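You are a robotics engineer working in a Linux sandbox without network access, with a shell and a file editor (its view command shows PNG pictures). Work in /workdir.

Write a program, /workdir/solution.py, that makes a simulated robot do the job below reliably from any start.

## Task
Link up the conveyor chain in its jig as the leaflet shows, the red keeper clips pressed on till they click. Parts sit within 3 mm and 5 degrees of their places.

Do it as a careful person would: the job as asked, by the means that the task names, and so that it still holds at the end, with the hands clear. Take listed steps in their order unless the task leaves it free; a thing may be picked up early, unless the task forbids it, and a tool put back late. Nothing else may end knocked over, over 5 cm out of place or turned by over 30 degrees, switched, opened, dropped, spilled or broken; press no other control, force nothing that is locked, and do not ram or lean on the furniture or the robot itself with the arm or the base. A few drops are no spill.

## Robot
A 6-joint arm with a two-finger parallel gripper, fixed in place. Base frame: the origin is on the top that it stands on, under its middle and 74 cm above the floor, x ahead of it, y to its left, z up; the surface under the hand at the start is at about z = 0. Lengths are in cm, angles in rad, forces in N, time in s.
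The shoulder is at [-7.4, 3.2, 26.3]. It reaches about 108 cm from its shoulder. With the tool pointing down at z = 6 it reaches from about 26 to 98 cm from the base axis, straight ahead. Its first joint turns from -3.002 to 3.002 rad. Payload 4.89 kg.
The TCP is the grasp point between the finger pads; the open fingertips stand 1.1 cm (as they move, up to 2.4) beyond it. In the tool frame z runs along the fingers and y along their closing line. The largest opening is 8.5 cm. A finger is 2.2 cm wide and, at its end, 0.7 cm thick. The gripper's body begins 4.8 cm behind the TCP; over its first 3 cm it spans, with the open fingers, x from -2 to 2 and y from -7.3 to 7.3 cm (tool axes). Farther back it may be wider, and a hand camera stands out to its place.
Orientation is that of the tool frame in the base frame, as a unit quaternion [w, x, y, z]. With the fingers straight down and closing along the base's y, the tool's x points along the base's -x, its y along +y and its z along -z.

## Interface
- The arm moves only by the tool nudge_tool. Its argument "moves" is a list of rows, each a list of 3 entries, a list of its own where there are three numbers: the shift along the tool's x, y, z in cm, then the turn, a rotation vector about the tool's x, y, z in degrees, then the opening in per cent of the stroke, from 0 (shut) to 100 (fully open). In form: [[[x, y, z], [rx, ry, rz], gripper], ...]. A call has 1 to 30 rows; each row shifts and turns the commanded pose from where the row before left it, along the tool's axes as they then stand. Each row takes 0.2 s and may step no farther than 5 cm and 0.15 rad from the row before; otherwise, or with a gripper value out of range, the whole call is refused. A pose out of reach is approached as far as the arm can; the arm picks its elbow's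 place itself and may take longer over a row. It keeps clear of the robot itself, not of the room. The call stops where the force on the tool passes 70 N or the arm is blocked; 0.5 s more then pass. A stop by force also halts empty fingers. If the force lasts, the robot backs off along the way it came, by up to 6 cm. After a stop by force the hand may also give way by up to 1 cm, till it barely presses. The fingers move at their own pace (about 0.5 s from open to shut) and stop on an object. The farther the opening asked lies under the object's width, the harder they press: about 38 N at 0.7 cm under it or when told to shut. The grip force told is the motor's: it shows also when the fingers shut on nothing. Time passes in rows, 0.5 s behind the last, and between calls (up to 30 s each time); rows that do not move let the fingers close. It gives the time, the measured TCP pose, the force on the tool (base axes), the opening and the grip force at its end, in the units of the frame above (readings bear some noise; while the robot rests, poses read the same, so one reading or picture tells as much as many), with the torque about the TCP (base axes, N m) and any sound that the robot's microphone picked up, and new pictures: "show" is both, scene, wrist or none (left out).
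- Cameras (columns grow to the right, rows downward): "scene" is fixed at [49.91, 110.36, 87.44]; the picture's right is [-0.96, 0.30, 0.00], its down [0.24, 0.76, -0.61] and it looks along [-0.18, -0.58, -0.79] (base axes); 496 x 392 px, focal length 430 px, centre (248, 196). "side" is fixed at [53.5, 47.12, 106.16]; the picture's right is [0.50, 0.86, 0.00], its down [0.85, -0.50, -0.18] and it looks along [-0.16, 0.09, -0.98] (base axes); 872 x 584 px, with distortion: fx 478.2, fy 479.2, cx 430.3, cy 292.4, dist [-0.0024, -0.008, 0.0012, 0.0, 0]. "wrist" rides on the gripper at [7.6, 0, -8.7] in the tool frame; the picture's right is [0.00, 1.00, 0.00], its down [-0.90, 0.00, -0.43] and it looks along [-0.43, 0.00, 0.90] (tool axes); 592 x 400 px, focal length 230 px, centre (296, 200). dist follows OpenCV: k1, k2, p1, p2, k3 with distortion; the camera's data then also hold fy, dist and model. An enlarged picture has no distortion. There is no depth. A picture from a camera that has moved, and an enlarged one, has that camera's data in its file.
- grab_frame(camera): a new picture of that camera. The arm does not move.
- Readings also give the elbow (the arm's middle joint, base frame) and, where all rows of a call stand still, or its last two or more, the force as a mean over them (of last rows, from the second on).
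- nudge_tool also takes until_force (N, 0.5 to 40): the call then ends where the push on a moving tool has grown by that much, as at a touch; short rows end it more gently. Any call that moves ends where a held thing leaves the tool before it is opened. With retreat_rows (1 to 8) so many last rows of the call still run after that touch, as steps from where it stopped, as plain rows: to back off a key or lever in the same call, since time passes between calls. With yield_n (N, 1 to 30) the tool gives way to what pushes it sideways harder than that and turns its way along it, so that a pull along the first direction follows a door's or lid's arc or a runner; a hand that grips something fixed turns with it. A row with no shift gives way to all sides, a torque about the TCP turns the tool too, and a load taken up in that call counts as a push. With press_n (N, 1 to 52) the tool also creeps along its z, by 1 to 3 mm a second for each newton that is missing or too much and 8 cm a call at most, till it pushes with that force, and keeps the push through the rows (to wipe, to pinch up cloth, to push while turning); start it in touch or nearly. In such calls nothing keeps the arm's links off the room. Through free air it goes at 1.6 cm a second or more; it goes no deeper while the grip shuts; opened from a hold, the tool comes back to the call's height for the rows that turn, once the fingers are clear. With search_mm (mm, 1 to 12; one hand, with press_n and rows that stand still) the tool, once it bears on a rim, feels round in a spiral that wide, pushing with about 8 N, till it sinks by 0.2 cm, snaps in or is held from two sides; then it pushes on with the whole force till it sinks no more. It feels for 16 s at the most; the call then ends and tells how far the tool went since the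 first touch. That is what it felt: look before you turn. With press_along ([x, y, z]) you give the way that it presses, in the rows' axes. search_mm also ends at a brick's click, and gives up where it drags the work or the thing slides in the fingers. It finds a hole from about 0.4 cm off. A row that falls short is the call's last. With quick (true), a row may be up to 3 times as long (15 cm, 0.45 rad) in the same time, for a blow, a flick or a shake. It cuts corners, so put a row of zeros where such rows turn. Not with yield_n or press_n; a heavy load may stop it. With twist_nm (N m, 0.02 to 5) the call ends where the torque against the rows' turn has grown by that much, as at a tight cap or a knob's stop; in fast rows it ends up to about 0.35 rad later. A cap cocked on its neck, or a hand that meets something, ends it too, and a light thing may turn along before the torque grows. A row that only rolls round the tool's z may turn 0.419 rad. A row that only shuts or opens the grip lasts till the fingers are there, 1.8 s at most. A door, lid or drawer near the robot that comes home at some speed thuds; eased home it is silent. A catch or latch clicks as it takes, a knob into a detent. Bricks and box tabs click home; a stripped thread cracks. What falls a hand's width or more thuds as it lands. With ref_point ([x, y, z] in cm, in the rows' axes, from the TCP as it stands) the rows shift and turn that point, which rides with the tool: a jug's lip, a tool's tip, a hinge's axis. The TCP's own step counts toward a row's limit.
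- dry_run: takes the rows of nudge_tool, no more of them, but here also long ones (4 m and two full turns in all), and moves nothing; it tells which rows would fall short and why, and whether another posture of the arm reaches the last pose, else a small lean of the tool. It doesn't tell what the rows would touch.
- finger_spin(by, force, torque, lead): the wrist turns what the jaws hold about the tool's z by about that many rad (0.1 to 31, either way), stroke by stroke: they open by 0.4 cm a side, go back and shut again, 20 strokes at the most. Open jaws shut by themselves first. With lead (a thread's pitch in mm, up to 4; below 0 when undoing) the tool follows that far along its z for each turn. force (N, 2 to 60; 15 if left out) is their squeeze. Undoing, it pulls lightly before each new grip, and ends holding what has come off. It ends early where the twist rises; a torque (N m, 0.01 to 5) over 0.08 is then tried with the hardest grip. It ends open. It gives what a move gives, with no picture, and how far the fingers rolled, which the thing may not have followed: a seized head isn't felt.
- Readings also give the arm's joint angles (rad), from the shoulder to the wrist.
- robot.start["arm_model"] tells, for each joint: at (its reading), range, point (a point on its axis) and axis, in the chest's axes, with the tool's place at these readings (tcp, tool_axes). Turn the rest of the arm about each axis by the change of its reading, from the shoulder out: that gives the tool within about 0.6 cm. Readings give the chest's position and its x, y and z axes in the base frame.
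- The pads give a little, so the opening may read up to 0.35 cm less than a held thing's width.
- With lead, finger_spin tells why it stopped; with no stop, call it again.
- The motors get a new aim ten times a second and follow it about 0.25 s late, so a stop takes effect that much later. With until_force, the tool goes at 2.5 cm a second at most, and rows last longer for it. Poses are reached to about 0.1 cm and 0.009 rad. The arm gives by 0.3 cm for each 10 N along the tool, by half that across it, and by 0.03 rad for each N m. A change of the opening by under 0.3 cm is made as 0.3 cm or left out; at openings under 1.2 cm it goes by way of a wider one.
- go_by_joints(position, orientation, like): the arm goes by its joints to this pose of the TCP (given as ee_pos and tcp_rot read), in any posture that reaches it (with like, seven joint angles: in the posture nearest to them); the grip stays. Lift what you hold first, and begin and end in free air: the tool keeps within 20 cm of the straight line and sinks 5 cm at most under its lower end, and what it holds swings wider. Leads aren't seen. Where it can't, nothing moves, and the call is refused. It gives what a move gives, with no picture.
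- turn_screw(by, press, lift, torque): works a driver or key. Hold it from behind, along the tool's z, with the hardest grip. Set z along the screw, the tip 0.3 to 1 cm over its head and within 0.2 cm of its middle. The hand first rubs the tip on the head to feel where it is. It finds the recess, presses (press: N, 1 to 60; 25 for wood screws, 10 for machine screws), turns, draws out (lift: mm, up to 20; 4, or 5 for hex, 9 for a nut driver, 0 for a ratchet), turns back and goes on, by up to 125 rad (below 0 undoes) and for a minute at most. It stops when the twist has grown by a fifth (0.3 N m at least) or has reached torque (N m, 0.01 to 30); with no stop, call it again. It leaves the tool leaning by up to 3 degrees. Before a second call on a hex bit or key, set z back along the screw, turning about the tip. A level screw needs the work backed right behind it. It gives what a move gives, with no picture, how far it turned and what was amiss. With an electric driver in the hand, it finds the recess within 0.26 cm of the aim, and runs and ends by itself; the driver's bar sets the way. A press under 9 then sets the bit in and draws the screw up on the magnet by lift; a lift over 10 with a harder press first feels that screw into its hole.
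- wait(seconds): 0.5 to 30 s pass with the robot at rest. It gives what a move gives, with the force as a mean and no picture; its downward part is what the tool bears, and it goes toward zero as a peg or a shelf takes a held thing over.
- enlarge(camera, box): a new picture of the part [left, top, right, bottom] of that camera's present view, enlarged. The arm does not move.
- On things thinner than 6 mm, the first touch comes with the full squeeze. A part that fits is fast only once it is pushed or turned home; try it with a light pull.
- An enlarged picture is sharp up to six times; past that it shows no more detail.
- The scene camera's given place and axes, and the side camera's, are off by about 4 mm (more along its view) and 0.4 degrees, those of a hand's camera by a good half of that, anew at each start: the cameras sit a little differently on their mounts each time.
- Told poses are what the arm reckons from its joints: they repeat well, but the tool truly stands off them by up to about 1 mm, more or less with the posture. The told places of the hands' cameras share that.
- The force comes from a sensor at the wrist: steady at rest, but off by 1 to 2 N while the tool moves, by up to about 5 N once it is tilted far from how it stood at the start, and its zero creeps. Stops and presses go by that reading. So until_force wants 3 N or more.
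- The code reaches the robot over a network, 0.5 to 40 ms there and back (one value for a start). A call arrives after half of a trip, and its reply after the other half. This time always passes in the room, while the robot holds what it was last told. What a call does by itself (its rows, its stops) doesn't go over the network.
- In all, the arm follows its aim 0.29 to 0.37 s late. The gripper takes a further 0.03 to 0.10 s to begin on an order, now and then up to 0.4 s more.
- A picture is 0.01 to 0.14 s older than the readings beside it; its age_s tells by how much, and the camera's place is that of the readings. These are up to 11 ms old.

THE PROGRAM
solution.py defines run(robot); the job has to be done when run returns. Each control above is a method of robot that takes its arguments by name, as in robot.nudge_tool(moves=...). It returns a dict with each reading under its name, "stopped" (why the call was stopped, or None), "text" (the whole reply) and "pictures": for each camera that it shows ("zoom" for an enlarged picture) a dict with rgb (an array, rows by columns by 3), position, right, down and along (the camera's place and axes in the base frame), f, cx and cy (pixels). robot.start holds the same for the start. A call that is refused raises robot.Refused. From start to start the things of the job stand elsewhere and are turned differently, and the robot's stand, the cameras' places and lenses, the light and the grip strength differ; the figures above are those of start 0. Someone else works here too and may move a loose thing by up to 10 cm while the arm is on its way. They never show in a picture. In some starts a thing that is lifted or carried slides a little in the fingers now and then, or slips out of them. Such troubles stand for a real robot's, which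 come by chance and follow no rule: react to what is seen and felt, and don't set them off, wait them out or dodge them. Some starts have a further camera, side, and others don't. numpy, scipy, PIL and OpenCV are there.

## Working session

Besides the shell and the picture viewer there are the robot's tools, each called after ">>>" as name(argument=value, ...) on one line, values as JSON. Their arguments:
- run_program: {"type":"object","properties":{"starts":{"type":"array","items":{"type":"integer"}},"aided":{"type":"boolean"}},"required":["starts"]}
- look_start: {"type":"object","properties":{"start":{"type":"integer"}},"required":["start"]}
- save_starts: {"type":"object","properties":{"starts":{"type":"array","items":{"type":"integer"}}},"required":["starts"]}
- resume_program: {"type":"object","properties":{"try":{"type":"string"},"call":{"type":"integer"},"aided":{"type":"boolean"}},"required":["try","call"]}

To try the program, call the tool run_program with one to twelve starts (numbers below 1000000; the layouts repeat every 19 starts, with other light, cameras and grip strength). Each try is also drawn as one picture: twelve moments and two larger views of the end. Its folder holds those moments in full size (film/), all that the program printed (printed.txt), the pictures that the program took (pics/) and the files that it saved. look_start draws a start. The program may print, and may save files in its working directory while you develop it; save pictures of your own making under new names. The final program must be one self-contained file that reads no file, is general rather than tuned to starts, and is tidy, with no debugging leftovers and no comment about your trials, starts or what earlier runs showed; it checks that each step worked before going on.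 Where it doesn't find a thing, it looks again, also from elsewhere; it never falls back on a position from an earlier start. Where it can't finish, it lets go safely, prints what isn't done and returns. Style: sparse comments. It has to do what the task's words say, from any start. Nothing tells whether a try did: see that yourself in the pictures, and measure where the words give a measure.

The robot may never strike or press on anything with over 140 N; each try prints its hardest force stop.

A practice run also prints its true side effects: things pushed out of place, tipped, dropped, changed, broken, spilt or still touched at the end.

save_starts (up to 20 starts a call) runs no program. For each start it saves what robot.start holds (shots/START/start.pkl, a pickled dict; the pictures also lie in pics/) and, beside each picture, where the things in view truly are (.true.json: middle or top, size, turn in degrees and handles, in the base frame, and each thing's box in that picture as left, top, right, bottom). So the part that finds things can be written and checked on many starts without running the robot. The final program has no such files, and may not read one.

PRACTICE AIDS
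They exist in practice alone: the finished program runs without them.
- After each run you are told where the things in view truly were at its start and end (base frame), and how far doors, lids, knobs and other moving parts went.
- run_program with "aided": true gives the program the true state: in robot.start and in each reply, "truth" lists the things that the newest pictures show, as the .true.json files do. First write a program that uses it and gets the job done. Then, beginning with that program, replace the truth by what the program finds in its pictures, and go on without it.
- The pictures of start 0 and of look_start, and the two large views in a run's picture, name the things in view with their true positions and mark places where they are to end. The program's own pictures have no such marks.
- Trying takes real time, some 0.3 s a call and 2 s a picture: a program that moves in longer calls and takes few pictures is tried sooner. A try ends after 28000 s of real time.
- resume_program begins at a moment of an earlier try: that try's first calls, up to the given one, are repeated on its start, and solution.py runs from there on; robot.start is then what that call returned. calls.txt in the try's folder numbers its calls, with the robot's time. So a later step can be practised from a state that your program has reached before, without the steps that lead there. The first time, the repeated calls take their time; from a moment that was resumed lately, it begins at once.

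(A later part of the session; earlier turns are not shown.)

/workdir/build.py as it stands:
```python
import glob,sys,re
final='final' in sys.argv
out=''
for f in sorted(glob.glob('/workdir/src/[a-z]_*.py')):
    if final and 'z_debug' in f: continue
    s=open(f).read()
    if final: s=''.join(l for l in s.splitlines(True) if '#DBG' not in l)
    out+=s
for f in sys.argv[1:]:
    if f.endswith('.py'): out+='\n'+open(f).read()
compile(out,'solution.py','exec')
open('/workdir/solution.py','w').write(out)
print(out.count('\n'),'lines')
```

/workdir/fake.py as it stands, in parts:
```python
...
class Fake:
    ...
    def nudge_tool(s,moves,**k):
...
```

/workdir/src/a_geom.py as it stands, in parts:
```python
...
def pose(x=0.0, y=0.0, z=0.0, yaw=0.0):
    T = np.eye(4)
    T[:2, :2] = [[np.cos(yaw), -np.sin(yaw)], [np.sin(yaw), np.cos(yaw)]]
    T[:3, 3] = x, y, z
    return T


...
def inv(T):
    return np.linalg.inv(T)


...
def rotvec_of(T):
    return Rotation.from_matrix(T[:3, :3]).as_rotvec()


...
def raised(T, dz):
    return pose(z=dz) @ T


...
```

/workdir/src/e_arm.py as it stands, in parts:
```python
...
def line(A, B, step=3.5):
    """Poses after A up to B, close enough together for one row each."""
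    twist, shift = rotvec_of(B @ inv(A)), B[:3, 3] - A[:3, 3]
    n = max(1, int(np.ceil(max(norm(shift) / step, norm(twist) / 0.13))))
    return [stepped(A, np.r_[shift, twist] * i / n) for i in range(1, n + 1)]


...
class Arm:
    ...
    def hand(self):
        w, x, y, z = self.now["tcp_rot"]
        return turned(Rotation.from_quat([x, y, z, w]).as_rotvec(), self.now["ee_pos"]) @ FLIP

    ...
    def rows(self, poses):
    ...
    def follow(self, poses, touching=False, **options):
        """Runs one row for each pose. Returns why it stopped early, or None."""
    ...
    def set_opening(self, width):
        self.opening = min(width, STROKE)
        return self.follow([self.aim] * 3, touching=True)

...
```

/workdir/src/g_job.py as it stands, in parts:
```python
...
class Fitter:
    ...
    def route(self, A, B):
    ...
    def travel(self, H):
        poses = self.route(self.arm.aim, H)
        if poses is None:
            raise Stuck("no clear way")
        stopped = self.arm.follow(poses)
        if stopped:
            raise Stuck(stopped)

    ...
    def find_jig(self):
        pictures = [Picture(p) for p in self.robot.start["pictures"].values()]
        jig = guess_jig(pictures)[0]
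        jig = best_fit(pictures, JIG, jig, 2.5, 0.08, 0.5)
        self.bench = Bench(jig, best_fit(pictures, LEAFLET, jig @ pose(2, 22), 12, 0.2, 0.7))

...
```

```bash
cd /workdir && grep -v "picture\|^stopped in" runs/011_start4/printed.txt | sed 's/stopped in row \([0-9]*\): the force.*aske\?/STOP\1/; s/np.float64//g; s/\[\[1.0.*//' | cut -c1-190
```

```text
[  7|  18] calibrated [ 58.275 -19.522   0.   ] -45.003 [0.03  0.06  0.038] [-0.017  0.231 -0.109] [0.82, 0.85, 0.79, 0.84, 0.85, 0.85]
[ 13|  66] survey [('keeper clip', [38.8, 2.5]), ('vee carrier', [29.8, -18.8]), ('wide pin link', [46.5, 7.8]), ('narrow pin link', [55.8, 18.2]), ('wide pin link', [37.1, -31.6]), ('vee ca
[ 13|  66] ===== narrow pin link 0
[ 14|  73] pick narrow pin link [55.795 18.122  2.05 ] 1.547 Grip(x=0, y=0, yaw=1.5707963267948966, width=5.87, height=0.9, cost=0) cost 0.001 open 7.47 direct True lean 0.0
[ 16|  75]    call 22 {'until_force': 5} t 86.8 hand [55.82 18.15  2.92] F [0.1 0.1 0.7] w 7.42  {}
[ 17|  77]   gripped 5.82 31.0 off [ 0.027 -0.026  0.093] [-0.3, 0.1, 1.4]
[ 20|  82]   in hand [-0.001  0.    -0.026] [-0.15  -0.99  -0.309] share 0.574
[ 20|  82]   jig error [0.    0.048 0.   ] share (0.7918799898014905, 26.04)
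[ 21|  83]   lined up [-0.028  0.01   0.918] [-0.05   0.03  -0.278] [-0.1, -0.1, -0.2]
[ 22|  84]    call 9 {'until_force': 4} t 99.1 hand [ 58.36 -19.44   3.78] F [-0.1  0.1  1.1] w 5.82 STOP8 {}
[ 22|  84]   down [-0.002  0.015  0.118] [-0.1, 0.1, 1.1] [-0.05, 0.0, 0.03] 
[ 24|  87] ===== wide pin link -2
[ 25|  91] pick wide pin link [46.38   7.748  2.05 ] 62.079 Grip(x=0, y=0, yaw=1.5707963267948966, width=5.87, height=0.9, cost=0) cost 0.0 open 7.47 direct True lean 0.0
[ 27|  93]    call 22 {'until_force': 5} t 113.0 hand [47.46  7.18  2.76] F [-0.1  0.1  0.7] w 7.42  {}
[ 28|  94]   gripped 5.82 30.1 off [ 0.005 -0.004 -0.067] [-0.6, 0.3, 0.6]
[ 31| 100]   in hand [-0.036  0.029  0.068] [-0.032 -0.365 -0.243] share 0.543
[ 31| 100]   jig error [0.006 0.057 0.   ] share (0.7691403697070749, 28.08)
[ 32| 100]   lined up [-0.007 -0.002  0.901] [ 0.259  0.012 -0.106] [-0.2, 0.3, -0.8]
[ 33| 102]    call 9 {'until_force': 4} t 125.0 hand [ 51.18 -12.3    3.58] F [-0.1  0.2  0.1] w 5.82 STOP8 {}
[ 33| 102]   down [ 0.    -0.009  0.011] [-0.1, 0.2, 0.1] [-0.07, -0.07, 0.03] 
[ 35| 104] ===== wide pin link 2
[ 36| 113] pick wide pin link [ 37.188 -31.603   2.05 ] -168.44 Grip(x=0, y=0, yaw=1.5707963267948966, width=5.87, height=0.9, cost=0) cost 0.0 open 7.47 direct True lean 0.0
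[ 38| 118]    call 22 {'until_force': 5} t 144.4 hand [ 36.93 -30.35   2.8 ] F [ 0.1  0.6 -0.2] w 7.49  {}
[ 39| 118]   gripped 5.82 29.7 off [ 0.052 -0.008 -0.017] [0.4, 0.0, 1.0]
[ 43| 126]   in hand [0.037 0.038 0.032] [ 0.332 -0.161  0.324] share 0.642
[ 43| 126]   jig error [ 0.013 -0.032  0.   ] share (0.6747280108365485, 23.4)
[ 44| 127]   lined up [ 0.039 -0.045  0.875] [-0.197  0.18  -0.111] [-0.2, 0.3, -0.9]
[ 45| 128]    call 9 {'until_force': 4} t 160.4 hand [ 65.5  -26.75   3.61] F [-0.8  0.5  0.9] w 5.82 STOP9 {}
[ 45| 128]   down [ 0.067 -0.006  0.005] [-0.8, 0.5, 0.9] [-0.06, -0.1, 0.04] 
[ 47| 130] ===== roller link -1
[ 48| 134] pick roller link [ 50.383 -28.017   1.2  ] -83.474 Grip(x=(0.0), y=0, yaw=0.0, width=2.29, height=0.2, cost=(0.0)) cost 0.0 open 3.89 direct True lean 0.0
[ 50| 136]    call 22 {'until_force': 5} t 173.7 hand [ 50.38 -28.01   2.76] F [-0.1  0.6  0.5] w 3.87  {}
[ 51| 137]   gripped 2.24 30.7 off [-0.017 -0.001  0.14 ] [-0.6, 1.3, 0.9]
[ 54| 141]   in hand [-0.048 -0.06  -0.082] [-0.01   0.051 -0.192] share 0.525
[ 54| 141]   jig error [ 0.032 -0.004  0.   ] share (0.6388838066279714, 48.839999999999996)
[ 55| 142]   lined up [0.021 0.016 4.307] [0.201 0.139 0.144] [-0.3, 0.3, -2.1]
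[ 56| 146]    call 30 {'until_force': 4} t 187.9 hand [ 54.82 -15.95   3.99] F [-0.2  0.4 -2.1] w 2.24 STOP30 {}
[ 56| 146]   down [0.028 0.037 0.077] [-0.2, 0.4, -2.1] [-0.06, -0.03, 0.06] 
[ 58| 148] ===== roller link 1
[ 59| 153] pick roller link [ 69.764 -41.623   1.2  ] -73.928 Grip(x=(0.0), y=0, yaw=0.0, width=2.29, height=0.2, cost=(0.0)) cost 0.0 open 3.89 direct True lean 0.0
[ 61| 156]    call 22 {'until_force': 5} t 202.4 hand [ 69.73 -41.59   2.54] F [-0.2  0.4  0.1] w 3.9  {}
[ 62| 157]   gripped 2.27 30.9 off [-0.044 -0.034 -0.07 ] [-1.0, 0.0, 1.4]
[ 65| 162]   in hand [-0.038 -0.044  0.121] [ 0.072  0.016 -0.004] share 0.532
[ 65| 162]   jig error [0.057 0.006 0.   ] share (0.6934086810936531, 41.16)
[ 66| 163]   lined up [ 0.015 -0.011  4.351] [ 0.178  0.06  -0.179] [-0.3, 0.3, -2.3]
[ 67| 168]    call 30 {'until_force': 4} t 217.3 hand [ 61.97 -23.1    3.73] F [-0.3  0.1 -2. ] w 2.27 STOP30 {}
[ 67| 168]   down [-0.032  0.034  0.021] [-0.3, 0.1, -2.0] [-0.04, -0.03, 0.05] 
[ 69| 170] ===== roller link -3
[ 70| 174] pick roller link [ 82.326 -37.572   1.2  ] 58.505 Grip(x=(0.0), y=0, yaw=0.0, width=2.29, height=0.2, cost=(0.0)) cost 0.0 open 3.89 direct True lean 0.0
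[ 72| 176]    call 22 {'until_force': 5} t 230.9 hand [ 82.4  -37.55   2.53] F [-0.1  0.4  0.7] w 3.84  {}
[ 73| 178]   gripped 2.27 32.8 off [-0.052  0.043 -0.09 ] [-0.3, 0.2, 0.7]
[ 76| 184]   in hand [-0.005 -0.011  0.175] [0.047 0.087 0.172] share 0.551
[ 76| 184]   jig error [0.04  0.028 0.   ] share (0.793524514764654, 24.599999999999998)
[ 77| 185]   lined up [-0.037 -0.003  4.325] [-0.11  -0.237  0.147] [-0.3, 0.3, -2.0]
[ 78| 189]    call 30 {'until_force': 4} t 247.2 hand [47.61 -8.76  3.75] F [-0.3  0.7 -1.9] w 2.27 STOP30 {}
[ 78| 189]   down [-0.037 -0.031  0.095] [-0.3, 0.7, -1.9] [-0.1, -0.02, 0.04] 
[ 80| 192] ===== roller link 3
[ 81| 196] pick roller link [ 66.362 -52.306   1.2  ] -6.269 Grip(x=(0.0), y=0, yaw=0.0, width=2.29, height=0.2, cost=(0.0)) cost 0.0 open 3.89 direct True lean 0.0
[ 83| 198]    call 22 {'until_force': 5} t 261.7 hand [ 66.42 -52.26   2.52] F [-0.5  0.7  0.3] w 3.84  {}
[ 84| 200]   gripped 2.27 32.6 off [ 0.054  0.043 -0.11 ] [0.1, 0.2, 0.1]
[ 87| 205]   in hand [-0.035 -0.03   0.168] [0.007 0.038 0.262] share 0.544
[ 87| 205]   jig error [0.02  0.004 0.   ] share (0.7346538860066109, 46.559999999999995)
[ 88| 206]   lined up [-0.025 -0.01   4.257] [ 0.263  0.019 -0.019] [-0.1, 0.6, -2.1]
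[ 89| 211]    call 30 {'until_force': 4} t 276.6 hand [ 69.11 -30.31   3.71] F [-0.1  0.5 -2.1] w 2.27 STOP30 {}
[ 89| 211]   down [-0.004  0.011  0.047] [-0.1, 0.5, -2.1] [-0.08, 0.0, 0.03] 
[ 91| 214] ===== vee carrier -2
[ 92| 217] pick vee carrier [ 29.764 -18.821   1.2  ] -39.042 Grip(x=0, y=3.5, yaw=1.5707963267948966, width=4.8, height=0.5, cost=0.0) cost 0.0 open 6.4 direct True lean 0.0
[ 94| 220]    call 22 {'until_force': 5} t 289.5 hand [ 29.59 -19.03   2.83] F [-0.6  0.1  0.3] w 6.37  {}
[ 95| 221]   gripped 4.8 32.2 off [ 0.066 -0.038  0.184] [-0.2, 0.3, 0.0]
[ 98| 226]   in hand [-0.029  0.018 -0.291] [-0.113  0.426 -0.007] share 0.596
[ 98| 227]   jig error [ 0.043 -0.021  0.   ] share (0.6506395852975402, 31.919999999999998)
[ 99| 228]   lined up [-0.022 -0.037  3.409] [ 0.171  0.093 -0.338] [-0.3, -0.2, -0.2]
[100| 233]    call 26 {'until_force': 4} t 303.5 hand [53.55 -9.96  4.04] F [-0.4  0.6  0.7] w 4.8 STOP25 {}
[100| 233]   down [ 0.014 -0.044 -0.091] [-0.4, 0.6, 0.7] [-0.07, -0.05, 0.07] 
[102| 235] ===== vee carrier 2
[103| 239] pick vee carrier [ 84.684 -26.774   1.2  ] -170.035 Grip(x=0, y=3.5, yaw=1.5707963267948966, width=4.8, height=0.5, cost=0.0) cost 0.0 open 6.4 direct True lean 0.0
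[105| 241]    call 22 {'until_force': 5} t 316.5 hand [ 84.69 -26.6    2.56] F [0.1 0.1 0.2] w 6.43  {}
[106| 242]   gripped 4.8 29.9 off [ 0.025  0.036 -0.066] [-0.1, 0.6, 0.8]
[109| 248]   in hand [-0.079  0.009  0.072] [0.003 0.83  0.233] share 0.718
[109| 248]   jig error [-0.006  0.025  0.   ] share (0.5442980772637613, 186.48)
[110| 249]   lined up [-0.012 -0.013  3.427] [-0.046 -0.198  0.007] [-0.5, 0.2, -0.4]
[111| 254]    call 26 {'until_force': 4} t 332.1 hand [ 68.03 -24.14   3.8 ] F [0.  0.3 0.7] w 4.8 STOP26 {}
[111| 254]   down [-0.005  0.064 -0.033] [0.0, 0.3, 0.7] [0.01, 0.01, 0.03] 
[113| 256] ===== narrow side plate 0
[114| 260] pick narrow side plate [ 67.426 -10.66    1.4  ] -46.028 Grip(x=(0.0), y=0, yaw=0.0, width=2.29, height=0.05, cost=(0.0)) cost 0.0 open 3.89 direct True lean 0.0
[116| 263]    call 18 {'until_force': 5} t 345.2 hand [ 67.5  -10.68   3.56] F [-0.4  0.5  0.2] w 3.84  {}
[117| 264]   gripped 2.27 31.5 off [-0.066 -0.053 -0.03 ] [0.2, 0.4, 2.5]
[120| 272]   in hand [ 0.076 -0.03   0.09 ] [ 0.172 -0.007 -0.081] share 0.583
[120| 272]   jig error [0.035 0.021 0.   ] share (0.5877455934737338, 52.08)
[121| 273]   lined up [ 0.059 -0.009  1.89 ] [ 0.039  0.095 -0.   ] [-0.2, 0.2, -0.3]
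[122| 277]    call 16 {'until_force': 4} t 360.1 hand [ 58.26 -19.43   6.05] F [-0.4 -0.1  0.4] w 2.27 STOP16 {}
[122| 277]   down [0.03  0.005 0.06 ] [-0.4, -0.1, 0.4] [0.0, -0.05, 0.03] 
[124| 279] ===== wide side plate -2
[125| 282] pick wide side plate [60.482 -2.554  1.4  ] -44.924 Grip(x=(0.0), y=1.225, yaw=0.0, width=4.74, height=0.05, cost=(0.0)) cost 0.0 open 6.34 direct True lean 0.0
[127| 284]    call 18 {'until_force': 5} t 370.7 hand [60.51 -2.59  3.46] F [-0.4  0.7  0. ] w 6.34  {}
[128| 285]   gripped 4.74 32.6 off [0.053 0.001 0.052] [0.2, 0.4, 0.2]
[131| 290]   in hand [-0.074 -0.036 -0.003] [ 0.094  0.132 -0.136] share 0.564
[131| 290]   jig error [0.097 0.032 0.   ] share (0.6575876471497751, 70.92)
[132| 291]   lined up [ 0.027 -0.01   1.963] [-0.117  0.044 -0.056] [-0.2, 0.8, -0.4]
[133| 293]    call 16 {'until_force': 4} t 379.9 hand [ 52.14 -11.54   7.03] F [-0.2  0.5 -1.1] w 4.74 STOP7 {}
[133| 293]   down [0.013 0.005 1.213] [-0.2, 0.5, -1.1] [-0.08, 0.0, 0.06] 
[134| 296]    call 11 {'until_force': 6} t 382.4 hand [ 52.14 -11.55   5.85] F [-0.2  0.1  0.6] w 4.74 STOP10 {}
[134| 296]   down [ 0.02  -0.002  0.033] [-0.2, 0.1, 0.6] [0.01, -0.04, 0.04] 
[136| 299] ===== wide side plate 2
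[137| 302] pick wide side plate [ 75.295 -17.436   1.4  ] -44.936 Grip(x=(0.0), y=1.225, yaw=0.0, width=4.74, height=0.05, cost=(0.0)) cost 0.0 open 6.34 direct True lean 0.0
[139| 305]    call 18 {'until_force': 5} t 394.3 hand [ 75.29 -17.48   3.34] F [-0.2  0.2  0.3] w 6.27  {}
[140| 306]   gripped 4.74 33.6 off [ 0.014 -0.021 -0.038] [-0.1, 0.8, 1.1]
[143| 310]   in hand [-0.018 -0.015  0.082] [-0.025 -0.168 -0.19 ] share 0.555
[143| 310]   jig error [0.025 0.03  0.   ] share (0.6519103996050466, 73.8)
[144| 311]   lined up [-0.009  0.029  1.854] [-0.025 -0.168 -0.109] [-0.2, 0.4, -0.7]
[145| 315]    call 16 {'until_force': 4} t 405.1 hand [ 66.41 -25.84   5.77] F [-0.3  0.8  0.4] w 4.74 STOP15 {}
[145| 315]   down [0.019 0.015 0.034] [-0.3, 0.8, 0.4] [-0.08, -0.02, 0.06] 
[147| 318] ===== keeper clip 0
[148| 320] pick keeper clip [ 59.812 -36.763   0.45 ] 84.191 Grip(x=(0.0), y=0, yaw=0.0, width=1.77, height=0.2, cost=(0.0)) cost 0.0 open 3.37 direct True lean 0.0
[150| 323]    call 22 {'until_force': 5} t 416.6 hand [ 59.79 -36.76   2.68] F [-0.2  0.3  0.3] w 3.39  {}
[151| 324]   gripped 1.79 30.9 off [-0.    -0.022  0.044] [-0.1, 0.3, 0.5]
[154| 328]   in hand [-0.094 -0.034  0.01 ] [ 0.043 -0.2    0.168] share 0.6
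[154| 329]   jig error [0.09 0.02 0.  ] share (0.4906282947005672, 86.16)
[155| 330]   lined up [ 0.085 -0.007  1.555] [-0.018 -0.161 -0.113] [-0.3, 0.2, 0.1]
[156| 332]    call 13 {'until_force': 4} t 426.6 hand [ 58.48 -19.59   7.49] F [-0.5  0.3  1. ] w 1.79 STOP7 {}
[156| 332]   down [ 0.002 -0.044  0.865] [-0.5, 0.3, 1.0] [-0.04, -0.04, 0.05] 
[157| 334]    call 9 {'until_force': 6} t 427.8 hand [ 58.48 -19.59   7.48] F [-0.4  0.6  1. ] w 1.79 STOP3 {}
[157| 334]   down [ 0.007 -0.042  0.855] [-0.4, 0.6, 1.0] [-0.05, -0.02, 0.05] 
[158| 336]    call 9 {'until_force': 8} t 429.2 hand [ 58.48 -19.59   7.48] F [0.  0.5 0.9] w 1.79 STOP4 {}
[158| 336]   down [ 0.007 -0.042  0.855] [0.0, 0.5, 0.9] [-0.07, 0.02, 0.04] 
[159| 341]    call 24 {'until_force': 28} t 432.2 hand [ 58.49 -19.59   7.46] F [-0.9  0.7  1.4] w 1.76 STOP13 {}
[161| 343] ===== keeper clip -2
[162| 346] pick keeper clip [38.786  2.504  0.45 ] 7.695 Grip(x=(0.0), y=0, yaw=0.0, width=1.77, height=0.2, cost=(0.0)) cost 0.0 open 3.37 direct True lean 0.0
[164| 348]    call 22 {'until_force': 5} t 444.1 hand [38.78  2.54  2.54] F [-0.5  0.  -0.2] w 3.33  {}
[165| 349]   gripped 1.79 32.2 off [-0.001  0.036 -0.096] [-0.7, 0.4, 0.8]
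[168| 354]   in hand [ 0.057 -0.045  0.123] [ 0.02  -0.498  0.618] share 0.58
[168| 354]   jig error [0.116 0.005 0.   ] share (0.5675653535976202, 110.88)
[169| 355]   lined up [ 0.001 -0.028  1.537] [ 0.1   -0.094  0.081] [-0.5, 0.1, 0.6]
[170| 358]    call 13 {'until_force': 4} t 455.2 hand [ 51.2  -12.37   6.69] F [-0.8  0.8  1.5] w 1.79 STOP12 {}
[170| 358]   down [0.027 0.01  0.177] [-0.8, 0.8, 1.5] [-0.12, -0.1, 0.04] [1.0, 0.0, 0.0], [0.0, 1.0, 0.0], [0.0, 0.0, 1.0]]
[171| 360]    call 4 {'until_force': 6} t 456.4 hand [ 51.2  -12.37   6.69] F [-0.4  0.3  1.6] w 1.79 STOP3 {}
[171| 360]   down [0.027 0.01  0.177] [-0.4, 0.3, 1.6] [-0.05, -0.05, 0.04] 
[172| 362]    call 4 {'until_force': 8} t 457.7 hand [ 51.21 -12.37   6.68] F [-0.8  0.5  1.8] w 1.79 STOP4 {}
[172| 362]   down [0.034 0.017 0.167] [-0.8, 0.5, 1.8] [-0.05, -0.07, 0.05] 
[173| 366]    call 17 {'until_force': 28} t 460.6 hand [ 51.15 -12.34   6.56] F [-0.4  0.9  1.1] w 1.79 STOP12 {'heard': 'snap'}
[175| 368] ===== keeper clip 2
[176| 371] pick keeper clip [70.654 -3.814  0.45 ] -62.594 Grip(x=(0.0), y=0, yaw=0.0, width=1.77, height=0.2, cost=(0.0)) cost 0.041 open 3.37 direct True lean 0.0
[178| 374]    call 22 {'until_force': 5} t 473.3 hand [70.65 -3.82  2.54] F [-0.1 -0.1  0.5] w 3.33  {}
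[179| 375]   gripped 1.76 32.6 off [ 0.003 -0.006 -0.106] [-0.3, 0.1, 0.2]
[182| 380]   in hand [ 0.037 -0.031  0.111] [ 0.034 -0.391  0.081] share 0.602
[182| 380]   jig error [0.049 0.035 0.   ] share (0.5756781604339002, 114.83999999999999)
[183| 381]   lined up [-0.017  0.011  1.535] [ 0.201 -0.198 -0.201] [-0.5, 0.4, 0.2]
[184| 384]    call 13 {'until_force': 4} t 483.5 hand [ 65.55 -26.67   7.32] F [-0.1  0.1 -0.2] w 1.76 STOP8 {}
[184| 384]   down [0.023 0.034 0.796] [-0.1, 0.1, -0.2] [-0.03, 0.0, 0.04] 
[185| 386]    call 8 {'until_force': 6} t 485.5 hand [ 65.54 -26.67   6.7 ] F [-0.5  0.4  0.8] w 1.76 STOP8 {}
[185| 386]   down [0.016 0.027 0.176] [-0.5, 0.4, 0.8] [-0.06, -0.04, 0.04] 
[186| 388]    call 4 {'until_force': 8} t 487.0 hand [ 65.54 -26.67   6.7 ] F [0.  0.3 0.8] w 1.76 STOP4 {}
[186| 388]   down [0.016 0.027 0.176] [0.0, 0.3, 0.8] [-0.06, -0.01, 0.06] 
[187| 392]    call 17 {'until_force': 28} t 490.5 hand [ 65.54 -26.71   6.57] F [-1.2  0.7  1.5] w 1.76 STOP15 {'heard': 'snap'}
```

View /workdir/runs/011_start4/film.png

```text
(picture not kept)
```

```bash
cd /workdir && cat > show.sh <<'E'
#!/bin/bash
grep -v "picture\|^stopped in" $1/printed.txt | sed 's/stopped in row \([0-9]*\): the force.*aske\?/STOP\1/; s/np.float64//g; s/\[\[1.0.*//; s/1.5707963267948966/90/; s/ {}$//' | cut -c1-${2:-190}
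E
chmod +x show.sh; ./show.sh runs/011_start12 | grep -v "  call" | head -75; cat > exp1.py <<'E'
def run(robot):
    job = Fitter(robot); job.find_jig(); arm = job.arm
    arm.set_opening(3)
    job.travel(job.bench.jig @ pose(0, -12, 18))
    z0 = None
    def go(rows, **k):
        global Z
        r = robot.nudge_tool(moves=[[[x, 0, z], [0, 0, 0], 35] for x, z in rows], **k)
        Z = Z + np.sum(rows, 0)
        w = robot.wait(seconds=0.5)
        p = np.array(r["ee_pos"]); q = np.array(w["ee_pos"])
        print(rows[0], len(rows), rows[-1], k, "err", np.round(p - P0 + [Z[0], 0, Z[1]], 2), "later", np.round(q - p, 2))
    global Z, P0
    Z = np.zeros(2); P0 = np.array(robot.wait(seconds=1)["ee_pos"])
    for rep in range(2):
        go([(0, 0.3)] * 20, until_force=5)
        go([(0, -1.5)] * 4)
        go([(0, 0.3)] * 20)
        go([(0, -3)] * 2 + [(0, 0)])
        go([(0, 0.15)] * 10, until_force=5)
        go([(0, 0.4)] * 3, until_force=5)
        go([(0, 0.45)] * 1, until_force=5)
        go([(0, 0.25)] * 1)
        go([(0, 0.12)] * 1)
        go([(0, 0.12)] * 1)
        go([(0, 0.06)] * 1)
        go([(0, 0.06)] * 1)
        go([(0, 0.06)] * 1)
        go([(0.05, 0.4)] * 1)
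        go([(0.05, 0.4)] * 1)
        go([(0.05, -0.4)] * 1)
        go([(-0.15, -0.4)] * 1)
        go([(0, -3.82)] * 1)
        go([(3.5, 0)] * 3+[(0,0)])
        go([(-3.5, 0)] * 3+[(0,0)])
E
python build.py exp1.py
```

```text
[  7|  18] calibrated [ 54.994 -12.59    0.019] 0.011 [ 0.049  0.059 -0.018] [0.177 0.01  0.151] [0.69, 0.75, 0.72, 0.71, 0.8, 0.78]
[ 14|  70] survey [('vee carrier', [35.0, 4.4]), ('wide pin link', [27.3, -0.6]), ('narrow pin link', [33.4, -36.3]), ('roller link', [59.6, -28.8]), ('wide side plate', [65.4, 1.0]), ('roll
[ 14|  70] ===== narrow pin link 0
[ 15|  77] pick narrow pin link [ 33.519 -36.316   2.069] -3.611 Grip(x=0, y=0, yaw=90, width=5.87, height=0.9, cost=0) cost 0.0 open 7.47 direct True lean 0.0
[ 18|  81]   gripped 5.85 30.4 off [-0.018  0.03   0.164] [-0.1, -0.2, 0.5]
[ 21|  86]   in hand [ 0.011 -0.046 -0.154] [ 0.03  -0.673  0.062] share 0.501
[ 21|  86]   jig error [-0.004  0.011  0.   ] share (0.5479469561792222, 18.84)
[ 22|  87]   lined up [-0.077 -0.042  0.851] [-0.106  0.376 -0.109] [-0.2, -0.2, -0.4]
[ 23|  88]   down [-0.032 -0.058  0.021] [-0.5, 0.2, 1.0] [-0.02, -0.06, 0.01] 
[ 25|  91] ===== wide pin link -2
[ 26|  94] pick wide pin link [ 38.883 -23.449   2.069] -160.079 Grip(x=0, y=0, yaw=90, width=5.87, height=0.9, cost=0) cost 0.0 open 7.47 direct True lean 0.0
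[ 29|  97]   gripped 5.85 30.4 off [-0.028 -0.027 -0.096] [-0.5, 0.2, 0.9]
[ 32| 104]   in hand [-0.014  0.06   0.112] [-0.057 -0.465  0.28 ] share 0.505
[ 32| 104]   jig error [0.012 0.04  0.   ] share (0.6366908827787146, 28.439999999999998)
[ 33| 105]   lined up [ 0.003 -0.037  0.808] [-0.264  0.186 -0.056] [-0.4, -0.4, -0.7]
[ 34| 106]   down [ 0.01  -0.009  0.337] [-0.7, 0.5, -0.3] [-0.01, -0.01, 0.03] 
[ 35| 107]   down [0.    0.011 0.307] [-0.7, 0.8, 0.3] [0.03, -0.06, 0.04] 
[ 36| 108]   down [0.01  0.001 0.007] [-0.3, 0.0, 0.5] [0.06, -0.05, 0.0] 
[ 38| 110] ===== wide pin link 2
[ 39| 112] not where it was wide pin link [ 38.871 -23.422   2.069]
[ 40| 117] pick wide pin link [27.306 -0.604  2.069] 67.684 Grip(x=0, y=0, yaw=90, width=5.87, height=0.9, cost=0) cost 3.048 open 7.47 direct False lean 20.0
[ 43| 121]   gripped 5.85 29.3 off [-0.055  0.037 -0.057] [-0.6, 0.3, -0.5]
[ 46| 127]   parked [ 37.478 -34.721   0.019] dz -0.015
[ 49| 132] pick wide pin link [ 36.88  -33.635   2.069] 23.108 Grip(x=0, y=0, yaw=90, width=5.87, height=0.9, cost=0) cost 0.0 open 7.47 direct True lean 0.0
[ 52| 136]   gripped 5.85 28.9 off [-0.02   0.008 -0.076] [0.1, 0.5, 1.4]
[ 55| 140]   in hand [ 0.009 -0.042  0.073] [-0.032  0.304  0.16 ] share 0.597
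[ 55| 140]   jig error [-0.017 -0.004  0.   ] share (0.6349951016890258, 23.279999999999998)
[ 56| 141]   lined up [-0.021 -0.042  0.877] [-0.021 -0.131 -0.175] [-0.1, 0.1, -1.1]
[ 57| 142]   down [ 0.025 -0.028  0.007] [0.7, 0.3, 0.2] [0.01, 0.17, 0.03] 
[ 59| 144] ===== roller link -1
[ 60| 148] pick roller link [ 59.581 -28.78    1.219] -67.381 Grip(x=(0.0), y=0, yaw=0.0, width=2.29, height=0.2, cost=(0.0)) cost 0.001 open 3.89 direct True lean 0.0
[ 63| 152]   gripped 2.28 31.8 off [ 0.034  0.028 -0.079] [-0.4, 0.2, 0.6]
[ 66| 157]   in hand [-0.101 -0.     0.13 ] [-0.005 -0.142 -0.083] share 0.48
[ 66| 157]   jig error [-0.004  0.011  0.   ] share (0.5044137370446834, 48.239999999999995)
[ 67| 158]   lined up [ 0.019 -0.04   4.362] [ 0.224  0.087 -0.209] [-0.2, -0.1, -1.6]
[ 68| 163]   down [ 0.029 -0.01   0.082] [0.0, -0.1, -1.8] [0.02, 0.01, 0.0] 
[ 70| 165] ===== roller link 1
[ 71| 169] pick roller link [82.704 -7.95   1.219] -29.609 Grip(x=(0.0), y=0, yaw=0.0, width=2.29, height=0.2, cost=(0.0)) cost 0.001 open 3.89 direct True lean 0.0
[ 74| 173]   gripped 2.28 32.9 off [-0.024 -0.026 -0.119] [-1.2, 0.1, 1.4]
[ 77| 178]   in hand [ 0.015 -0.048  0.156] [ 0.051 -0.018  0.034] share 0.44
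[ 77| 178]   jig error [-0.018  0.002  0.   ] share (0.6409734416092234, 42.36)
[ 78| 179]   lined up [-0.041 -0.011  4.297] [-0.407 -0.018  0.367] [-0.3, 0.0, -1.6]
[ 79| 185]   down [-0.041 -0.006  0.017] [0.0, -0.3, -2.3] [0.04, -0.05, -0.01] 
[ 81| 187] ===== roller link -3
[ 82| 191] pick roller link [ 68.935 -42.147   1.219] 44.98 Grip(x=(0.0), y=0, yaw=0.0, width=2.29, height=0.2, cost=(0.0)) cost 0.001 open 3.89 direct True lean 0.0
[ 85| 196]   gripped 2.28 33.7 off [ 0.044  0.037 -0.089] [-0.4, 0.2, 0.5]
[ 88| 202]   in hand [ 0.   -0.02  0.12] [0.283 0.163 0.095] share 0.506
[ 88| 202]   jig error [0.02 0.02 0.  ] share (0.7452901292155196, 25.2)
[ 89| 204]   lined up [0.026 0.014 4.301] [-0.175 -0.067 -0.259] [0.1, -0.1, -1.6]
[ 90| 210]   down [ 0.026 -0.006  0.051] [-0.3, -0.2, -2.1] [0.04, -0.01, 0.02] 
[ 92| 212] ===== roller link 3
[ 93| 217] pick roller link [ 88.992 -28.639   1.219] 74.741 Grip(x=(0.0), y=0, yaw=0.0, width=2.29, height=0.2, cost=(0.0)) cost 0.001 open 3.89 direct True lean 0.0
[ 96| 221]   gripped 2.24 31.4 off [ 0.033 -0.01   0.131] [-1.8, 0.4, 2.3]
[ 99| 226]   in hand [-0.01  -0.007 -0.135] [-0.047 -0.239 -0.191] share 0.485
[ 99| 226]   jig error [-0.033  0.022  0.   ] share (0.6525032112457141, 46.44)
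[100| 227]   lined up [0.047 0.003 4.326] [-0.161 -0.01  -0.202] [-0.3, -0.3, -1.9]
[102| 233]   down [0.032 0.023 0.006] [-0.1, 0.0, -1.1] [0.0, -0.02, 0.01] 
[104| 235] ===== vee carrier -2
[105| 237] pick vee carrier [ 79.71  -28.18    1.219] -93.455 Grip(x=0, y=3.5, yaw=90, width=4.8, height=0.5, cost=0.0) cost 0.0 open 6.4 direct True lean 0.0
[108| 241]   gripped 4.79 30.4 off [ 0.053  0.031 -0.025] [0.2, 0.6, 1.2]
[111| 247]   in hand [ 0.052  0.066 -0.084] [-0.015 -0.481 -0.005] share 0.644
[111| 247]   jig error [-0.028 -0.002  0.   ] share (0.4460795649810482, 192.12)
[112| 248]   lined up [ 0.013 -0.015  3.441] [-0.166 -0.014  0.065] [-0.4, -0.1, 0.0]
[113| 250]   down [0.023 0.043 2.581] [0.0, 0.9, -0.4] [0.02, -0.01, -0.02] 
[114| 255]   down [ 0.023  0.043 -0.099] [0.0, 0.5, 0.7] [0.07, 0.0, -0.01] 
[116| 258] ===== vee carrier 2
[117| 261] pick vee carrier [34.98   4.474  1.219] 0.076 Grip(x=0, y=3.5, yaw=90, width=4.8, height=0.5, cost=0.0) cost 2.629 open 6.4 direct False lean 12.0
[120| 265]   gripped 4.79 29.6 off [-0.027 -0.04  -0.002] [0.4, 0.1, 0.3]
[123| 273]   parked [ 34.22  -36.03    0.019] dz 0.004
[126| 279] pick vee carrier [ 36.968 -33.625   1.219] -48.697 Grip(x=0, y=3.5, yaw=90, width=4.8, height=0.5, cost=0.0) cost 0.0 open 6.4 direct True lean 0.0
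[129| 284]   gripped 4.79 32.6 off [-0.05  -0.071  0.115] [-0.4, -0.2, 0.6]
[132| 289]   in hand [ 0.135  0.096 -0.187] [-0.017 -0.121 -0.058] share 0.641
[132| 289]   jig error [-0.065  0.02   0.   ] share (0.5089982017352467, 191.76)
[133| 290]   lined up [-0.063 -0.045  3.438] [-0.041  0.145 -0.069] [-0.2, 0.0, 0.0]
[134| 292]   down [-0.025  0.053  2.579] [-0.1, 1.1, -0.6] [0.04, -0.05, -0.01] 
1312 lines
```

>>> run_program(starts=[12])

```text
start 12: the program ran to its end; ended at 106 s after 83 calls; force stops 0; side effects: none; picture: runs/012_start12/film.png
truly, at the start (base frame, cm): wide pin link middle [38.9, -23.4, 2.1], turned -160.0 degrees; wide side plate middle [44.5, 1.0, 1.4], turned 0.0 degrees; narrow pin link middle [33.6, -36.2, 2.1], turned 176.0 degrees; narrow side plate middle [54.8, 0.1, 1.4], turned 2.0 degrees; wide pin link middle [27.3, -0.6, 2.1], turned 68.0 degrees; wide side plate middle [65.5, 1.0, 1.4], turned 0.0 degrees; black roller link middle [82.7, -7.9, 1.2], turned -30.0 degrees; black roller link middle [59.6, -28.7, 1.2], turned -67.0 degrees; black roller link middle [89.0, -28.6, 1.2], turned -105.0 degrees; black roller link middle [69.0, -42.1, 1.2], turned -135.0 degrees; yellow vee carrier middle [35.0, 4.5, 1.2], turned 0.0 degrees; yellow vee carrier middle [79.7, -28.1, 1.2], turned -93.0 degrees; red keeper clip middle [58.6, -19.3, 0.5], turned 65.0 degrees; red keeper clip middle [48.2, -23.2, 0.5], turned 55.0 degrees; red keeper clip middle [68.6, -29.1, 0.5], turned -28.0 degrees; leaflet middle [51.2, 18.6, 13.3], turned -1.0 degrees
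truly, at the end (base frame, cm): wide pin link middle [38.9, -23.4, 2.1], turned -160.0 degrees; wide side plate middle [44.5, 1.0, 1.4], turned 0.0 degrees; narrow pin link middle [33.6, -36.2, 2.1], turned 176.0 degrees; narrow side plate middle [54.8, 0.1, 1.4], turned 2.0 degrees; wide pin link middle [27.3, -0.6, 2.1], turned 68.0 degrees; wide side plate middle [65.5, 1.0, 1.4], turned 0.0 degrees; black roller link middle [82.7, -7.9, 1.2], turned -30.0 degrees; black roller link middle [59.6, -28.7, 1.2], turned -67.0 degrees; black roller link middle [89.0, -28.6, 1.2], turned -105.0 degrees; black roller link middle [69.0, -42.1, 1.2], turned -135.0 degrees; yellow vee carrier middle [35.0, 4.5, 1.2], turned 0.0 degrees; yellow vee carrier middle [79.7, -28.1, 1.2], turned -93.0 degrees; red keeper clip middle [58.6, -19.3, 0.5], turned 65.0 degrees; red keeper clip middle [48.2, -23.2, 0.5], turned 55.0 degrees; red keeper clip middle [68.6, -29.1, 0.5], turned -28.0 degrees; leaflet middle [51.2, 18.6, 13.3], turned -1.0 degrees
 0.45) 1 (0, 0.45) {'until_force': 5} err [-0.01  0.    0.05] later [0.   0.01 0.01]
(0, 0.25) 1 (0, 0.25) {} err [-0.03  0.    0.01] later [0.01 0.   0.  ]
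(0, 0.12) 1 (0, 0.12) {} err [-0.02  0.    0.02] later [0. 0. 0.]
(0, 0.12) 1 (0, 0.12) {} err [-0.01  0.    0.04] later [0. 0. 0.]
(0, 0.06) 1 (0, 0.06) {} err [-0.03  0.   -0.01] later [0. 0. 0.]
(0, 0.06) 1 (0, 0.06) {} err [-0.03  0.    0.05] later [0. 0. 0.]
(0, 0.06) 1 (0, 0.06) {} err [ 0.  0. -0.] later [0.   0.   0.01]
(0.05, 0.4) 1 (0.05, 0.4) {} err [ 0.02  0.03 -0.03] later [ 0.   -0.01  0.02]
(0.05, 0.4) 1 (0.05, 0.4) {} err [-0.04  0.02 -0.02] later [ 0.   -0.01  0.01]
(0.05, -0.4) 1 (0.05, -0.4) {} err [-0.01  0.02  0.02] later [ 0.    0.   -0.02]
(-0.15, -0.4) 1 (-0.15, -0.4) {} err [-0.03  0.02  0.01] later [ 0.   -0.01  0.  ]
(0, -3.82) 1 (0, -3.82) {} err [-0.09  0.04 -0.  ] later [ 0.    0.   -0.03]
(3.5, 0) 4 (0, 0) {} err [-0.01  0.04  0.07] later [ 0.02  0.01 -0.01]
(-3.5, 0) 4 (0, 0) {} err [0.   0.08 0.04] later [-0.02 -0.02  0.01]
(0, 0.3) 20 (0, 0.3) {'until_force': 5} err [ 0.02  0.01 -0.02] later [0.   0.   0.02]
(0, -1.5) 4 (0, -1.5) {} err [-0.02  0.05  0.01] later [ 0.    0.   -0.02]
(0, 0.3) 20 (0, 0.3) {} err [0.   0.01 0.05] later [0.   0.   0.02]
(0, -3) 3 (0, 0) {} err [-0.03  0.04  0.05] later [ 0.    0.01 -0.02]
(0, 0.15) 10 (0, 0.15) {'until_force': 5} err [0.   0.03 0.03] later [0.   0.01 0.  ]
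(0, 0.4) 3 (0, 0.4) {'until_force': 5} err [ 0.01  0.04 -0.  ] later [ 0.01 -0.01  0.02]
(0, 0.45) 1 (0, 0.45) {'until_force': 5} err [0.01 0.01 0.02] later [-0.01  0.01  0.  ]
(0, 0.25) 1 (0, 0.25) {} err [0.02 0.04 0.08] later [0. 0. 0.]
(0, 0.12) 1 (0, 0.12) {} err [ 0.02  0.03 -0.  ] later [0. 0. 0.]
(0, 0.12) 1 (0, 0.12) {} err [0.01 0.01 0.03] later [0. 0. 0.]
(0, 0.06) 1 (0, 0.06) {} err [0.01 0.01 0.09] later [0. 0. 0.]
(0, 0.06) 1 (0, 0.06) {} err [0.01 0.04 0.06] later [0.   0.   0.01]
(0, 0.06) 1 (0, 0.06) {} err [ 0.    0.03 -0.01] later [0.   0.   0.01]
(0.05, 0.4) 1 (0.05, 0.4) {} err [-0.06  0.02  0.07] later [0. 0. 0.]
(0.05, 0.4) 1 (0.05, 0.4) {} err [-0.03  0.02  0.02] later [0.   0.   0.01]
(0.05, -0.4) 1 (0.05, -0.4) {} err [0.04 0.03 0.08] later [ 0.    0.   -0.02]
(-0.15, -0.4) 1 (-0.15, -0.4) {} err [0.02 0.02 0.05] later [-0.01  0.   -0.02]
(0, -3.82) 1 (0, -3.82) {} err [-0.02  0.03  0.03] later [0. 0. 0.]
(3.5, 0) 4 (0, 0) {} err [-0.01  0.05  0.06] later [ 0.01  0.01 -0.01]
(-3.5, 0) 4 (0, 0) {} err [-0.03  0.07  0.03] later [-0.02 -0.02  0.01]
```

```bash
cd /workdir && cat > exp1.py <<'E'
def run(robot):
    job = Fitter(robot); job.find_jig(); arm = job.arm
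    arm.set_opening(3)
    def err(tag):
        print(f"{tag:12s}", arm.hand[:3, 3] - arm.aim[:3, 3], 1000 * rotvec_of(arm.hand @ inv(arm.aim)))
    for x, y, yaw in (0, -12, 0), (30, -20, 1), (0, 0, 0), (-20, -15, -1), (0, 0, 1.57), (28, 5, 0), (0, 0, 0):
        H = job.bench.jig @ pose(x, y, 18, yaw)
        arm.follow(job.route(arm.aim, H), touching=True); err("travel")
        for i in range(3):
            arm.now = robot.wait(seconds=0.7); err("  wait")
        arm.follow([arm.aim] * 2, touching=True); err("  still")
        arm.follow(line(arm.aim, raised(H, -1)), touching=True); err("  down 1")
        arm.follow(line(arm.aim, raised(H, -6), 0.3), touching=True, until_force=5); err("  down 6")
        arm.follow([arm.aim] * 3, touching=True); err("  still")
        arm.follow(line(arm.aim, H, 1.5), touching=True); err("  up")
        arm.aim = arm.hand
E
python build.py exp1.py
```

```text
1293 lines
```

>>> run_program(starts=[12])

```text
start 12: the program ran to its end; ended at 111 s after 64 calls; force stops 0; side effects: none; picture: runs/013_start12/film.png
truly, at the start (base frame, cm): wide pin link middle [38.9, -23.4, 2.1], turned -160.0 degrees; wide side plate middle [44.5, 1.0, 1.4], turned 0.0 degrees; narrow pin link middle [33.6, -36.2, 2.1], turned 176.0 degrees; narrow side plate middle [54.8, 0.1, 1.4], turned 2.0 degrees; wide pin link middle [27.3, -0.6, 2.1], turned 68.0 degrees; wide side plate middle [65.5, 1.0, 1.4], turned 0.0 degrees; black roller link middle [82.7, -7.9, 1.2], turned -30.0 degrees; black roller link middle [59.6, -28.7, 1.2], turned -67.0 degrees; black roller link middle [89.0, -28.6, 1.2], turned -105.0 degrees; black roller link middle [69.0, -42.1, 1.2], turned -135.0 degrees; yellow vee carrier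 middle [35.0, 4.5, 1.2], turned 0.0 degrees; yellow vee carrier middle [79.7, -28.1, 1.2], turned -93.0 degrees; red keeper clip middle [58.6, -19.3, 0.5], turned 65.0 degrees; red keeper clip middle [48.2, -23.2, 0.5], turned 55.0 degrees; red keeper clip middle [68.6, -29.1, 0.5], turned -28.0 degrees; leaflet middle [51.2, 18.6, 13.3], turned -1.0 degrees
truly, at the end (base frame, cm): wide pin link middle [38.9, -23.4, 2.1], turned -160.0 degrees; wide side plate middle [44.5, 1.0, 1.4], turned 0.0 degrees; narrow pin link middle [33.6, -36.2, 2.1], turned 176.0 degrees; narrow side plate middle [54.8, 0.1, 1.4], turned 2.0 degrees; wide pin link middle [27.3, -0.6, 2.1], turned 68.0 degrees; wide side plate middle [65.5, 1.0, 1.4], turned 0.0 degrees; black roller link middle [82.7, -7.9, 1.2], turned -30.0 degrees; black roller link middle [59.6, -28.7, 1.2], turned -67.0 degrees; black roller link middle [89.0, -28.6, 1.2], turned -105.0 degrees; black roller link middle [69.0, -42.1, 1.2], turned -135.0 degrees; yellow vee carrier middle [35.0, 4.5, 1.2], turned 0.0 degrees; yellow vee carrier middle [79.7, -28.1, 1.2], turned -93.0 degrees; red keeper clip middle [58.6, -19.3, 0.5], turned 65.0 degrees; red keeper clip middle [48.2, -23.2, 0.5], turned 55.0 degrees; red keeper clip middle [68.6, -29.1, 0.5], turned -28.0 degrees; leaflet middle [51.2, 18.6, 13.3], turned -1.0 degrees
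-2.299]
travel       [0.063 0.01  0.01 ] [-3.506  1.924  0.38 ]
  wait       [0.083 0.02  0.01 ] [-5.261  2.887  2.134]
  wait       [0.083 0.02  0.01 ] [-5.261  2.887  2.134]
  wait       [0.083 0.02  0.01 ] [-5.261  2.887  2.134]
  still      [0.083 0.02  0.01 ] [-5.261  2.887  2.134]
  down 1     [0.073 0.02  0.05 ] [-5.261  2.887  2.134]
[ 23|  25]    call 17 {'until_force': 5} t 60.9 hand [ 34.85 -27.12  12.08] F [-0.2 -0.2  0.6] w 2.99  {}
  down 6     [ 0.093 -0.01   0.08 ] [-5.261  2.887  2.134]
  still      [ 0.093 -0.01   0.09 ] [-5.261  2.887  2.134]
  up         [0.083 0.02  0.1  ] [-5.261  2.887  2.134]
travel       [-0.012 -0.076  0.12 ] [ 2.822 -2.835  1.669]
  wait       [-0.012 -0.086  0.12 ] [ 2.822 -2.835  1.669]
  wait       [-0.022 -0.086  0.12 ] [ 2.822 -2.835  1.669]
  wait       [-0.012 -0.086  0.12 ] [ 2.822 -2.835  1.669]
  still      [-0.022 -0.086  0.12 ] [ 2.822 -2.835  1.669]
  down 1     [-0.092 -0.016  0.12 ] [ 2.822 -2.835  1.669]
[ 29|  32]    call 17 {'until_force': 5} t 77.8 hand [ 54.75 -12.2   12.16] F [-0.3 -0.4  0.9] w 2.99  {}
  down 6     [-0.062 -0.016  0.16 ] [ 2.822 -2.835  1.669]
  still      [-0.052 -0.016  0.16 ] [ 2.822 -2.835  1.669]
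  up         [-0.012 -0.056  0.17 ] [ 2.822 -2.835  1.669]
travel       [-0.06  -0.012 -0.1  ] [ 4.015  7.993 -0.299]
  wait       [-0.07  -0.032 -0.09 ] [4.011 5.993 1.701]
  wait       [-0.07  -0.032 -0.09 ] [4.011 5.993 1.701]
  wait       [-0.07  -0.032 -0.09 ] [4.011 5.993 1.701]
  still      [-0.07  -0.032 -0.09 ] [4.011 5.993 1.701]
  down 1     [-0.04  -0.032 -0.02 ] [4.011 5.993 1.701]
[ 35|  39]    call 17 {'until_force': 5} t 93.2 hand [82.82 -7.33 12.01] F [-0.1 -0.2  0.6] w 2.99  {}
  down 6     [-0.01  -0.042  0.01 ] [4.011 5.993 1.701]
  still      [-0.02  -0.042  0.02 ] [4.011 5.993 1.701]
  up         [-0.04  -0.022 -0.02 ] [2.007 3.996 1.701]
travel       [ 0.038  0.024 -0.03 ] [ 3.989 -6.007  1.701]
  wait       [ 0.048  0.034 -0.03 ] [ 3.993 -4.007  1.701]
  wait       [ 0.048  0.034 -0.03 ] [ 3.993 -4.007  1.701]
  wait       [ 0.048  0.034 -0.03 ] [ 3.993 -4.007  1.701]
  still      [ 0.048  0.034 -0.03 ] [ 3.993 -4.007  1.701]
  down 1     [ 0.038  0.054 -0.02 ] [ 3.993 -4.007  1.701]
[ 41|  46]    call 17 {'until_force': 5} t 107.9 hand [ 54.89 -12.12  12.02] F [ 0.  -0.5  0.2] w 2.99  {}
  down 6     [0.078 0.064 0.02 ] [ 3.993 -4.007  1.701]
  still      [0.078 0.064 0.01 ] [ 3.993 -4.007  1.701]
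  up         [0.028 0.054 0.06 ] [ 3.989 -6.007  1.701]
```

```bash
cd /workdir && grep -v call runs/013_start12/printed.txt
```

```text
travel       [-0.028 -0.066 -0.03 ] [-0.    -0.     3.701]
  wait       [-0.018 -0.036 -0.02 ] [-2.     0.004  3.701]
  wait       [-0.018 -0.036 -0.02 ] [-2.     0.004  3.701]
  wait       [-0.018 -0.036 -0.02 ] [-2.     0.004  3.701]
  still      [-0.018 -0.036 -0.02 ] [-2.     0.004  3.701]
  down 1     [-0.038 -0.046  0.   ] [0.    0.    5.701]
  down 6     [-0.048 -0.036  0.04 ] [0.    0.    5.701]
  still      [-0.048 -0.036  0.06 ] [-2.     0.004  5.701]
  up         [-0.068 -0.016  0.1  ] [-2.004 -1.996  5.701]
travel       [ 0.032 -0.175 -0.17 ] [ 1.757  0.956 -6.384]
  wait       [ 0.022 -0.185 -0.16 ] [-0.     0.    -6.384]
  wait       [ 0.022 -0.185 -0.17 ] [-0.     0.    -6.384]
  wait       [ 0.022 -0.185 -0.17 ] [-0.     0.    -6.384]
  still      [ 0.022 -0.185 -0.17 ] [-0.     0.    -6.384]
  down 1     [ 0.022 -0.175 -0.15 ] [-0.     0.    -6.384]
  down 6     [ 0.042 -0.195 -0.07 ] [-0.     0.    -6.384]
  still      [ 0.042 -0.195 -0.07 ] [-0.     0.    -6.384]
  up         [ 0.022 -0.185 -0.05 ] [-0.     0.    -6.384]
travel       [-0.012 -0.006  0.07 ] [ 2.004  1.996 -4.299]
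  wait       [-0.012 -0.006  0.07 ] [ 2.007  3.996 -2.299]
  wait       [-0.012 -0.006  0.07 ] [ 2.007  3.996 -2.299]
  wait       [-0.012 -0.006  0.07 ] [ 2.007  3.996 -2.299]
  still      [-0.012 -0.006  0.07 ] [ 2.007  3.996 -2.299]
  down 1     [-0.002 -0.006  0.07 ] [ 2.007  3.996 -2.299]
  down 6     [-0.012  0.004  0.12 ] [ 2.007  3.996 -2.299]
  still      [-0.002  0.004  0.12 ] [ 2.007  3.996 -2.299]
  up         [-0.062 -0.006  0.13 ] [ 2.004  1.996 -2.299]
travel       [0.063 0.01  0.01 ] [-3.506  1.924  0.38 ]
  wait       [0.083 0.02  0.01 ] [-5.261  2.887  2.134]
  wait       [0.083 0.02  0.01 ] [-5.261  2.887  2.134]
  wait       [0.083 0.02  0.01 ] [-5.261  2.887  2.134]
  still      [0.083 0.02  0.01 ] [-5.261  2.887  2.134]
  down 1     [0.073 0.02  0.05 ] [-5.261  2.887  2.134]
  down 6     [ 0.093 -0.01   0.08 ] [-5.261  2.887  2.134]
  still      [ 0.093 -0.01   0.09 ] [-5.261  2.887  2.134]
  up         [0.083 0.02  0.1  ] [-5.261  2.887  2.134]
travel       [-0.012 -0.076  0.12 ] [ 2.822 -2.835  1.669]
  wait       [-0.012 -0.086  0.12 ] [ 2.822 -2.835  1.669]
  wait       [-0.022 -0.086  0.12 ] [ 2.822 -2.835  1.669]
  wait       [-0.012 -0.086  0.12 ] [ 2.822 -2.835  1.669]
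  still      [-0.022 -0.086  0.12 ] [ 2.822 -2.835  1.669]
  down 1     [-0.092 -0.016  0.12 ] [ 2.822 -2.835  1.669]
  down 6     [-0.062 -0.016  0.16 ] [ 2.822 -2.835  1.669]
  still      [-0.052 -0.016  0.16 ] [ 2.822 -2.835  1.669]
  up         [-0.012 -0.056  0.17 ] [ 2.822 -2.835  1.669]
travel       [-0.06  -0.012 -0.1  ] [ 4.015  7.993 -0.299]
  wait       [-0.07  -0.032 -0.09 ] [4.011 5.993 1.701]
  wait       [-0.07  -0.032 -0.09 ] [4.011 5.993 1.701]
  wait       [-0.07  -0.032 -0.09 ] [4.011 5.993 1.701]
  still      [-0.07  -0.032 -0.09 ] [4.011 5.993 1.701]
  down 1     [-0.04  -0.032 -0.02 ] [4.011 5.993 1.701]
  down 6     [-0.01  -0.042  0.01 ] [4.011 5.993 1.701]
  still      [-0.02  -0.042  0.02 ] [4.011 5.993 1.701]
  up         [-0.04  -0.022 -0.02 ] [2.007 3.996 1.701]
travel       [ 0.038  0.024 -0.03 ] [ 3.989 -6.007  1.701]
  wait       [ 0.048  0.034 -0.03 ] [ 3.993 -4.007  1.701]
  wait       [ 0.048  0.034 -0.03 ] [ 3.993 -4.007  1.701]
  wait       [ 0.048  0.034 -0.03 ] [ 3.993 -4.007  1.701]
  still      [ 0.048  0.034 -0.03 ] [ 3.993 -4.007  1.701]
  down 1     [ 0.038  0.054 -0.02 ] [ 3.993 -4.007  1.701]
  down 6     [0.078 0.064 0.02 ] [ 3.993 -4.007  1.701]
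  still      [0.078 0.064 0.01 ] [ 3.993 -4.007  1.701]
  up         [0.028 0.054 0.06 ] [ 3.989 -6.007  1.701]
```

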